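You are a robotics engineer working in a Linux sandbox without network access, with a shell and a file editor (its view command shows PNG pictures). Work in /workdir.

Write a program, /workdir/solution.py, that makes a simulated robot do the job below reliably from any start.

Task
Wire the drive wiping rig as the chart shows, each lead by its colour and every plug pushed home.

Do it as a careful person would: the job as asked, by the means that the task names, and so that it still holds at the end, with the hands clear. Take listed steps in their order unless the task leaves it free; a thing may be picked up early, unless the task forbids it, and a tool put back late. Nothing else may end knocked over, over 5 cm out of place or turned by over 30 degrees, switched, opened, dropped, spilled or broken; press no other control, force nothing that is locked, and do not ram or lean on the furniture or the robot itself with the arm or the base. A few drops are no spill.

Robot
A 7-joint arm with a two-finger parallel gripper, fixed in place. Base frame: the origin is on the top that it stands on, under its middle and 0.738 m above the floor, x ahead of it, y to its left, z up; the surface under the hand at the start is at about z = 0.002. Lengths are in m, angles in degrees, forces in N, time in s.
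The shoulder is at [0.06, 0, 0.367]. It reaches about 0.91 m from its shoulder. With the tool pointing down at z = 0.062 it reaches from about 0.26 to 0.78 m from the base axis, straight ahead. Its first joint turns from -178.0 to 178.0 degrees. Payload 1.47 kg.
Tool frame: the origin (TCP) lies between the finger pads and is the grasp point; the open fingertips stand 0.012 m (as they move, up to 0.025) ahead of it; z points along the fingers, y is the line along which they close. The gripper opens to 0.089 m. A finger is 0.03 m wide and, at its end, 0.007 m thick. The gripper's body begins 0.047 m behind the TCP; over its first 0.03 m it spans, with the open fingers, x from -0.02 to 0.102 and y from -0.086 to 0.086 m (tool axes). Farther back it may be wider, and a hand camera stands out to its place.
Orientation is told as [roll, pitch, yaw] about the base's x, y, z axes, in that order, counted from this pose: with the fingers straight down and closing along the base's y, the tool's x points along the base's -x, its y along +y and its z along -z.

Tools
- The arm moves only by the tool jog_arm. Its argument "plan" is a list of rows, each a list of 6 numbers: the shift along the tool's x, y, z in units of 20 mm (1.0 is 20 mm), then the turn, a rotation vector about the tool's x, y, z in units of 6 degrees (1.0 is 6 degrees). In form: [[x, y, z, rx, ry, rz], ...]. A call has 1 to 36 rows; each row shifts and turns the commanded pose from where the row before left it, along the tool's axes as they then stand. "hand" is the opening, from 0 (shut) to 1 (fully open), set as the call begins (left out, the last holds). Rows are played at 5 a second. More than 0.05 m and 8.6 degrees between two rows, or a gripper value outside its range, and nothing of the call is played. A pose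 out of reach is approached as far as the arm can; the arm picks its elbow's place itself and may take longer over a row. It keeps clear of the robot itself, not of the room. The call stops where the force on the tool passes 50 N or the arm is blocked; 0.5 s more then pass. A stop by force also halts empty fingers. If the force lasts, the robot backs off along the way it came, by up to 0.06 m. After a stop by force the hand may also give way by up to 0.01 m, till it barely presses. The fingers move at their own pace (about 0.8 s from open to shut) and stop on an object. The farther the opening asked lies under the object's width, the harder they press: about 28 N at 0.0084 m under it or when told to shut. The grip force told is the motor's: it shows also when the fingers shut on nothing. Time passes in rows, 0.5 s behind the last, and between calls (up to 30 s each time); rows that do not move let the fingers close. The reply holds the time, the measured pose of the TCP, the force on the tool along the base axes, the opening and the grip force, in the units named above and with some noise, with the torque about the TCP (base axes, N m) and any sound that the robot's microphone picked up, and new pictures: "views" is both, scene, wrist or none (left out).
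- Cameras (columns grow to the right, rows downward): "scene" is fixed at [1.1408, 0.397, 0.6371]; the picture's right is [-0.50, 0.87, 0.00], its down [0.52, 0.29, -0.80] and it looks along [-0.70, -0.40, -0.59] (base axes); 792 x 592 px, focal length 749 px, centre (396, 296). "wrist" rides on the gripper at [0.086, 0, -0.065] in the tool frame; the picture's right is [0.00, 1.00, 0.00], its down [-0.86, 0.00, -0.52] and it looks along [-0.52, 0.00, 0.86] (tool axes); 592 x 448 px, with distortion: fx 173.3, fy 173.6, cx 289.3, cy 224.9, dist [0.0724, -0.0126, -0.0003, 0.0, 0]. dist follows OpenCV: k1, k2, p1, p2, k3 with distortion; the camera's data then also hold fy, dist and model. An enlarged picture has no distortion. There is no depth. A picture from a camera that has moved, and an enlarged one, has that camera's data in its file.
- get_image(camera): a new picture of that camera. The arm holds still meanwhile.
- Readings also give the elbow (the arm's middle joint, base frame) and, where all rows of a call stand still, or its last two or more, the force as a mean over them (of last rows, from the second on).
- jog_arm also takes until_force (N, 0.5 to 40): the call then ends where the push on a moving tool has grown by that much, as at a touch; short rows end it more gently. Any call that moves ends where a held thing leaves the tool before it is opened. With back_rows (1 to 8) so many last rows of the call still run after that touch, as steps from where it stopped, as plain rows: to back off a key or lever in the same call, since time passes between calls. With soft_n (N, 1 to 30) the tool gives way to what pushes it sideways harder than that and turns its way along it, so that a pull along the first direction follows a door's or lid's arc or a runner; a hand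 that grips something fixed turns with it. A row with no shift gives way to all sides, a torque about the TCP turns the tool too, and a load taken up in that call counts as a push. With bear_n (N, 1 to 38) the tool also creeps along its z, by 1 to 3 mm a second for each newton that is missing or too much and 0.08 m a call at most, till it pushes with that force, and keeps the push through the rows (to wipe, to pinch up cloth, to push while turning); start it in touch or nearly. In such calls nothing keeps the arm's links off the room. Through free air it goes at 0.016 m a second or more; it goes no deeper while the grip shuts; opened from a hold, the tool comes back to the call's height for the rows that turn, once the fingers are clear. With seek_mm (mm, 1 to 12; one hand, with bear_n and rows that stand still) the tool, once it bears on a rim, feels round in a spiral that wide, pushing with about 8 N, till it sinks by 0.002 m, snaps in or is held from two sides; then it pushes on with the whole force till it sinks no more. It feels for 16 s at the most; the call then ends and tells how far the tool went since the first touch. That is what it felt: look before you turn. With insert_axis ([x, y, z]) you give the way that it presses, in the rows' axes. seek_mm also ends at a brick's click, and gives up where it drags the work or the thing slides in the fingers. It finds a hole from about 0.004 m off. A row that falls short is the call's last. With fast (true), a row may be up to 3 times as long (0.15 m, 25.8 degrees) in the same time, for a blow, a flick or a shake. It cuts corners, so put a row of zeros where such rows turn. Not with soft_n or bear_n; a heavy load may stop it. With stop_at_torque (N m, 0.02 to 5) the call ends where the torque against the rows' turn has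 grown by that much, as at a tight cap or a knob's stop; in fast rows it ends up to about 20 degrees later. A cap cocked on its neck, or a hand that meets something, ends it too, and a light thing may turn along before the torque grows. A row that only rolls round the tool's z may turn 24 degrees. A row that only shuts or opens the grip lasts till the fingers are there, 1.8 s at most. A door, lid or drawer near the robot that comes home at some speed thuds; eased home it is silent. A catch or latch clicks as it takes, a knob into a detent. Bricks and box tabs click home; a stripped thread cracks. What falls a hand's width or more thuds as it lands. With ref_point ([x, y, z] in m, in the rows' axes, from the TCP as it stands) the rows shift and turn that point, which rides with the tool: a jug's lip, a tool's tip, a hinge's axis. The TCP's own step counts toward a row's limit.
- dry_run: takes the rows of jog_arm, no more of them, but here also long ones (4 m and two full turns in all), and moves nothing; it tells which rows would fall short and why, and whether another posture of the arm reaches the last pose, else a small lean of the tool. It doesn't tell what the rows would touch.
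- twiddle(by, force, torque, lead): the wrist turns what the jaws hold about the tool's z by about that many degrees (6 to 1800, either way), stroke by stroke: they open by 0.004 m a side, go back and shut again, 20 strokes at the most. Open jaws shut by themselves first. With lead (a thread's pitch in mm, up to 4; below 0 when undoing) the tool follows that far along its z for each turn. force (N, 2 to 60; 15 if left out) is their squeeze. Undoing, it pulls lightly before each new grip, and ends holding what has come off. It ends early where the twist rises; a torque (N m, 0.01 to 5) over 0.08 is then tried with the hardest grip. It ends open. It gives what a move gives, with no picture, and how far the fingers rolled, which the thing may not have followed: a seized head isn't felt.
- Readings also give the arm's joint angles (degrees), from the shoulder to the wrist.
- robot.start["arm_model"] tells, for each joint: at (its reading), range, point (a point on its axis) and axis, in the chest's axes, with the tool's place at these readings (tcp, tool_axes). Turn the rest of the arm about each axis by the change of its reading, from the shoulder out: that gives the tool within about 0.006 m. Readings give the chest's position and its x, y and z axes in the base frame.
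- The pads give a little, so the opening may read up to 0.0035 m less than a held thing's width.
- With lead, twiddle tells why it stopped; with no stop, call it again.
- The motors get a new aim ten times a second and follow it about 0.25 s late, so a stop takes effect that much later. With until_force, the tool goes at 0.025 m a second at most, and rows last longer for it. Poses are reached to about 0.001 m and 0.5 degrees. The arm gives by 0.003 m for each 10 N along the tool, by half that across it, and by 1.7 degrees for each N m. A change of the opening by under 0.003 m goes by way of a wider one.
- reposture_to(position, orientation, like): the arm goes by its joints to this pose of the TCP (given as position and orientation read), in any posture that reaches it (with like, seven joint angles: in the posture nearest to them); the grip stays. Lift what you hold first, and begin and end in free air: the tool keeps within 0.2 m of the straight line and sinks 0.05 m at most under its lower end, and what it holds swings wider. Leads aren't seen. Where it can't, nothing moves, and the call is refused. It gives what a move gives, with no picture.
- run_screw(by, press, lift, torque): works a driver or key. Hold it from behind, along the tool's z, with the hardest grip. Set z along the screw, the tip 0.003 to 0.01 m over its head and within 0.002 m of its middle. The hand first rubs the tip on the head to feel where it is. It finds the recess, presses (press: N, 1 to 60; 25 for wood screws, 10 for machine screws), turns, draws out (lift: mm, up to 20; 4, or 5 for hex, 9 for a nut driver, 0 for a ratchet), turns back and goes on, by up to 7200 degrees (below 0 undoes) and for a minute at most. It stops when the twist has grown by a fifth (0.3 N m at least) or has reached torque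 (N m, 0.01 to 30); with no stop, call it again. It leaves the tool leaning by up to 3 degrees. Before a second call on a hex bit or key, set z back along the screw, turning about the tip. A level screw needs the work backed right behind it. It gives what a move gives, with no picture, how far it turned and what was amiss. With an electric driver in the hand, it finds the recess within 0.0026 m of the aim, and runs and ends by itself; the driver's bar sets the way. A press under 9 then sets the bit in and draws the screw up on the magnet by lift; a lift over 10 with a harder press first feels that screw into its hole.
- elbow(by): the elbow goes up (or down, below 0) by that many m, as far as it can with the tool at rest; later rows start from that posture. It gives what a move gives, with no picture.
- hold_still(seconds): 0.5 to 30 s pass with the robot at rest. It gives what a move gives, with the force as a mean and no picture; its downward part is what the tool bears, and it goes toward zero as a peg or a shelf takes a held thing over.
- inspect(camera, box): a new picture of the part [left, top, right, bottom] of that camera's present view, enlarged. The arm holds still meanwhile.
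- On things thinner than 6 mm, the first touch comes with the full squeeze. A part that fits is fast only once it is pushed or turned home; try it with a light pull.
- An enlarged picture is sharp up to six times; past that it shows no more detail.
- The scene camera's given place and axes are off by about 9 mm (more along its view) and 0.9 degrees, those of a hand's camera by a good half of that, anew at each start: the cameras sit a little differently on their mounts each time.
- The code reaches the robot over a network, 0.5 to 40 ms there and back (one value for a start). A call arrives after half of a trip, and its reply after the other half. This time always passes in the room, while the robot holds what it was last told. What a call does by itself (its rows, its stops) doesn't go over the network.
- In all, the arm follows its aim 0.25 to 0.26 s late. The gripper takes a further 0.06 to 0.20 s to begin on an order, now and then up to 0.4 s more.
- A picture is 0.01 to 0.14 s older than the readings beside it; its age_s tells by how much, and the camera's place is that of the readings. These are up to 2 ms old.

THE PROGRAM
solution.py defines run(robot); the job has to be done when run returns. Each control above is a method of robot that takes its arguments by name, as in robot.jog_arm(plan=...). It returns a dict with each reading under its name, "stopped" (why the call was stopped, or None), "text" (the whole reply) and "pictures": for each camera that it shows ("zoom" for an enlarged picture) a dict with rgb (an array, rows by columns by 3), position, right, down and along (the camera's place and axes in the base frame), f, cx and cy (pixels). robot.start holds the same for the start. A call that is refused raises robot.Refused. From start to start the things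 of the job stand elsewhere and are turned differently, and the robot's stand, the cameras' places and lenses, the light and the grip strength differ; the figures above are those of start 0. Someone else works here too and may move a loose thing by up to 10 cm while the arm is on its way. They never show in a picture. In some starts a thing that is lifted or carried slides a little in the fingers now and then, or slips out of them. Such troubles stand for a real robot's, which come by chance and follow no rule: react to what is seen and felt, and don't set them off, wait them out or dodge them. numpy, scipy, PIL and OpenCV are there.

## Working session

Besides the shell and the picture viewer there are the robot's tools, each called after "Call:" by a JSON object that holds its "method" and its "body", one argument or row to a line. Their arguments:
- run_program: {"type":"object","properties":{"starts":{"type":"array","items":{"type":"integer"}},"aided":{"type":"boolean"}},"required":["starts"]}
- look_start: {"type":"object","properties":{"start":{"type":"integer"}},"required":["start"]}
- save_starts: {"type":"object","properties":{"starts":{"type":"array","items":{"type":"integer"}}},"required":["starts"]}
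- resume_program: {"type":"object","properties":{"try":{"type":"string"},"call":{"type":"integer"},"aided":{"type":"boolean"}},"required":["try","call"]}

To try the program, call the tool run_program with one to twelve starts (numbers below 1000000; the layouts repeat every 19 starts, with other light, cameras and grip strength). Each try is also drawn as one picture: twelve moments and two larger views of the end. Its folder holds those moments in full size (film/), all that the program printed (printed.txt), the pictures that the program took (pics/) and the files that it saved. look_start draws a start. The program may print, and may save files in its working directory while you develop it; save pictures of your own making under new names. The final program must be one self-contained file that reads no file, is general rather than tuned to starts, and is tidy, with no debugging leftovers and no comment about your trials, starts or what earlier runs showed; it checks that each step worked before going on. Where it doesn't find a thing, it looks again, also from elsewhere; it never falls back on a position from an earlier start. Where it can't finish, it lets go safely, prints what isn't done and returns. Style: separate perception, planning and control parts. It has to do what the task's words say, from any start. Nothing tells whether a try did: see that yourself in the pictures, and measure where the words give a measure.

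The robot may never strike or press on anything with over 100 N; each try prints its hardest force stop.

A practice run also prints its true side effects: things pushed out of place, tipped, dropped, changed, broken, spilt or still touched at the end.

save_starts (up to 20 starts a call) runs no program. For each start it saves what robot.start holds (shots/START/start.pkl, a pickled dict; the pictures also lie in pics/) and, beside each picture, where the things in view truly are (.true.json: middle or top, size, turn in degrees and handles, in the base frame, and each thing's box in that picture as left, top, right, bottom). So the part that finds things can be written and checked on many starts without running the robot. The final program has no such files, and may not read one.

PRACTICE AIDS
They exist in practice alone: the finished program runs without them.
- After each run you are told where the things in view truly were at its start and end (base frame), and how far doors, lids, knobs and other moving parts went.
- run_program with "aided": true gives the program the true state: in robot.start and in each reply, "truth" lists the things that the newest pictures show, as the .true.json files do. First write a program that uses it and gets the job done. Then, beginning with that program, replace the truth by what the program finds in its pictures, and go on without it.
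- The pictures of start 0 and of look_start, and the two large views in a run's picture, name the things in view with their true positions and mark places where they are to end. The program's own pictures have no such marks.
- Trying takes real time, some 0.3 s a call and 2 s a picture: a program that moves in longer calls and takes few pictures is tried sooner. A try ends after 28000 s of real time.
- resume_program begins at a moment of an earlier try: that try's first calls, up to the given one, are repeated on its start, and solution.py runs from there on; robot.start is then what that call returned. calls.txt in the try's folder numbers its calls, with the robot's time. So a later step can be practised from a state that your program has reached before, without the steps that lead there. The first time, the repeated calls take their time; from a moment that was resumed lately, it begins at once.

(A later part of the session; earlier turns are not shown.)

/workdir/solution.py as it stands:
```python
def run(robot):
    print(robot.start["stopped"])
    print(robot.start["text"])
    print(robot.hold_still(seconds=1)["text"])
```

Call:
{"method": "resume_program", "body": {
  "try": "032_start475340",
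  "call": 159
}}

```text
start 475340: the program ran to its end; ended at 285 s after 1 calls; force stops 0; side effects: none; picture: runs/038_start475340/film.png
truly, at the start (base frame, m): green data lead middle [0.788, 0.051, 0.004]; green lead plug middle [0.817, -0.079, 0.01], turned 176.0 degrees; green lead plug middle [0.741, -0.073, 0.01], turned 176.0 degrees; yellow power lead middle [0.657, -0.028, 0.005]; yellow lead plug middle [0.723, -0.143, 0.01], turned -167.0 degrees; yellow lead plug middle [0.649, -0.16, 0.01], turned -167.0 degrees; red power lead middle [0.514, 0.034, 0.005]; red lead plug middle [0.591, -0.079, 0.01], turned -163.0 degrees; red lead plug middle [0.517, -0.095, 0.01], turned -162.0 degrees; blue data lead middle [0.419, 0.041, 0.005]; blue lead plug middle [0.437, -0.092, 0.01], turned 174.0 degrees; blue lead plug middle [0.363, -0.078, 0.01], turned 170.0 degrees; white power lead middle [0.215, -0.054, 0.005]; white lead plug middle [0.289, -0.165, 0.01], turned -163.0 degrees; white lead plug middle [0.216, -0.187, 0.01], turned -163.0 degrees
truly, at the end (base frame, m): green data lead middle [0.788, 0.051, 0.004]; green lead plug middle [0.817, -0.079, 0.01], turned 176.0 degrees; green lead plug middle [0.741, -0.073, 0.01], turned 176.0 degrees; yellow power lead middle [0.657, -0.028, 0.005]; yellow lead plug middle [0.723, -0.143, 0.01], turned -167.0 degrees; yellow lead plug middle [0.649, -0.16, 0.01], turned -167.0 degrees; red power lead middle [0.53, -0.075, 0.019]; red lead plug middle [0.557, -0.202, 0.038], turned -180.0 degrees; red lead plug middle [0.497, -0.202, 0.038], turned 178.0 degrees; blue data lead middle [0.479, -0.089, 0.021]; blue lead plug middle [0.595, -0.201, 0.039], turned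 -179.0 degrees; blue lead plug middle [0.351, -0.201, 0.038], turned 179.0 degrees; white power lead middle [0.362, -0.076, 0.019]; white lead plug middle [0.421, -0.202, 0.038], turned -180.0 degrees; white lead plug middle [0.307, -0.202, 0.038], turned -180.0 degrees; parts box lid flap middle [0.06, -0.098, 0.002], turned to 0.0 degrees (shut 90.0, open 0.0)
truly, parts that move: parts box lid flap turns from 90 (shut) to 0 (open) degrees: 0 at the start, 0 to 0 on the way, 0 at the end
None
t: 283.0
position: [0.3926, -0.0849, 0.2387]
orientation: [0.0, -0.1, -90.0]
contact_force: [-0.5, 0.5, 0.4]
moment: [0.02, 0.02, 0.01]
finger_gap: 0.0299
gripper_force: 0.0
joint angles: [0.9, -17.7, -15.1, 150.0, -6.4, 47.3, -99.3]
elbow: [0.0216, -0.0136, 0.6647]
joints allow a turn about the tool's z of: [330.0, -80.0]
chest position: [-0.0001, 0.0001, 0.3669]
chest axes: [[1.0, 0.0, 0.0], [0.0, 1.0, 0.0], [0.0, 0.0, 1.0]]
t: 284.5
position: [0.3932, -0.085, 0.239]
orientation: [-0.1, -0.1, -90.0]
contact_force: [0.1, 0.5, 0.2]
mean force: [-0.1, -0.01, -0.07]
moment: [0.0, 0.02, -0.02]
finger_gap: 0.0299
gripper_force: 0.0
joint angles: [0.9, -17.5, -15.1, 149.9, -6.3, 47.4, -99.3]
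elbow: [0.0199, -0.016, 0.6617]
chest position: [-0.0001, 0.0001, 0.3669]
chest axes: [[1.0, 0.0, 0.0], [0.0, 1.0, 0.0], [0.0, 0.0, 1.0]]
```

```bash
cd /workdir && cp final_solution.py solution.py && python3 -m py_compile solution.py && md5sum solution.py runs/033_start665160/solution.py runs/032_start475000/solution.py && tail -12 solution.py && cat runs/03[23]_*/printed.txt | sort | uniq -c; grep -l -E "Setback|anew" runs/03[23]_*/printed.txt | wc -l
```

```text
c735bad03031fb4564a9c55413ac0525  solution.py
c735bad03031fb4564a9c55413ac0525  runs/033_start665160/solution.py
c735bad03031fb4564a9c55413ac0525  runs/032_start475000/solution.py
                print(f"Not done: socket {index + 1} from the blue dock's end lacks its {self.chart[index]} plug.")


def run(robot):
    job = Job(robot)
    try:
        if job.get_ready():
            job.wire_all()
    except robot.Refused as refusal:
        print(f"The robot refused a step: {refusal}")
    job.finish()
    job.report()
     24 All ten plugs are home.
      3 Setback: the blue plug has moved.
      2 Setback: the cables over the white plug do not give way.
      4 Setback: the hand was stopped on its way.
      1 Setback: the white plug has moved.
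      1 Setback: the yellow plug has moved.
      1 The blue plug in socket 7 is seated anew.
      1 The green plug in socket 8 is seated anew.
      1 The yellow plug in socket 4 is seated anew.
10
```

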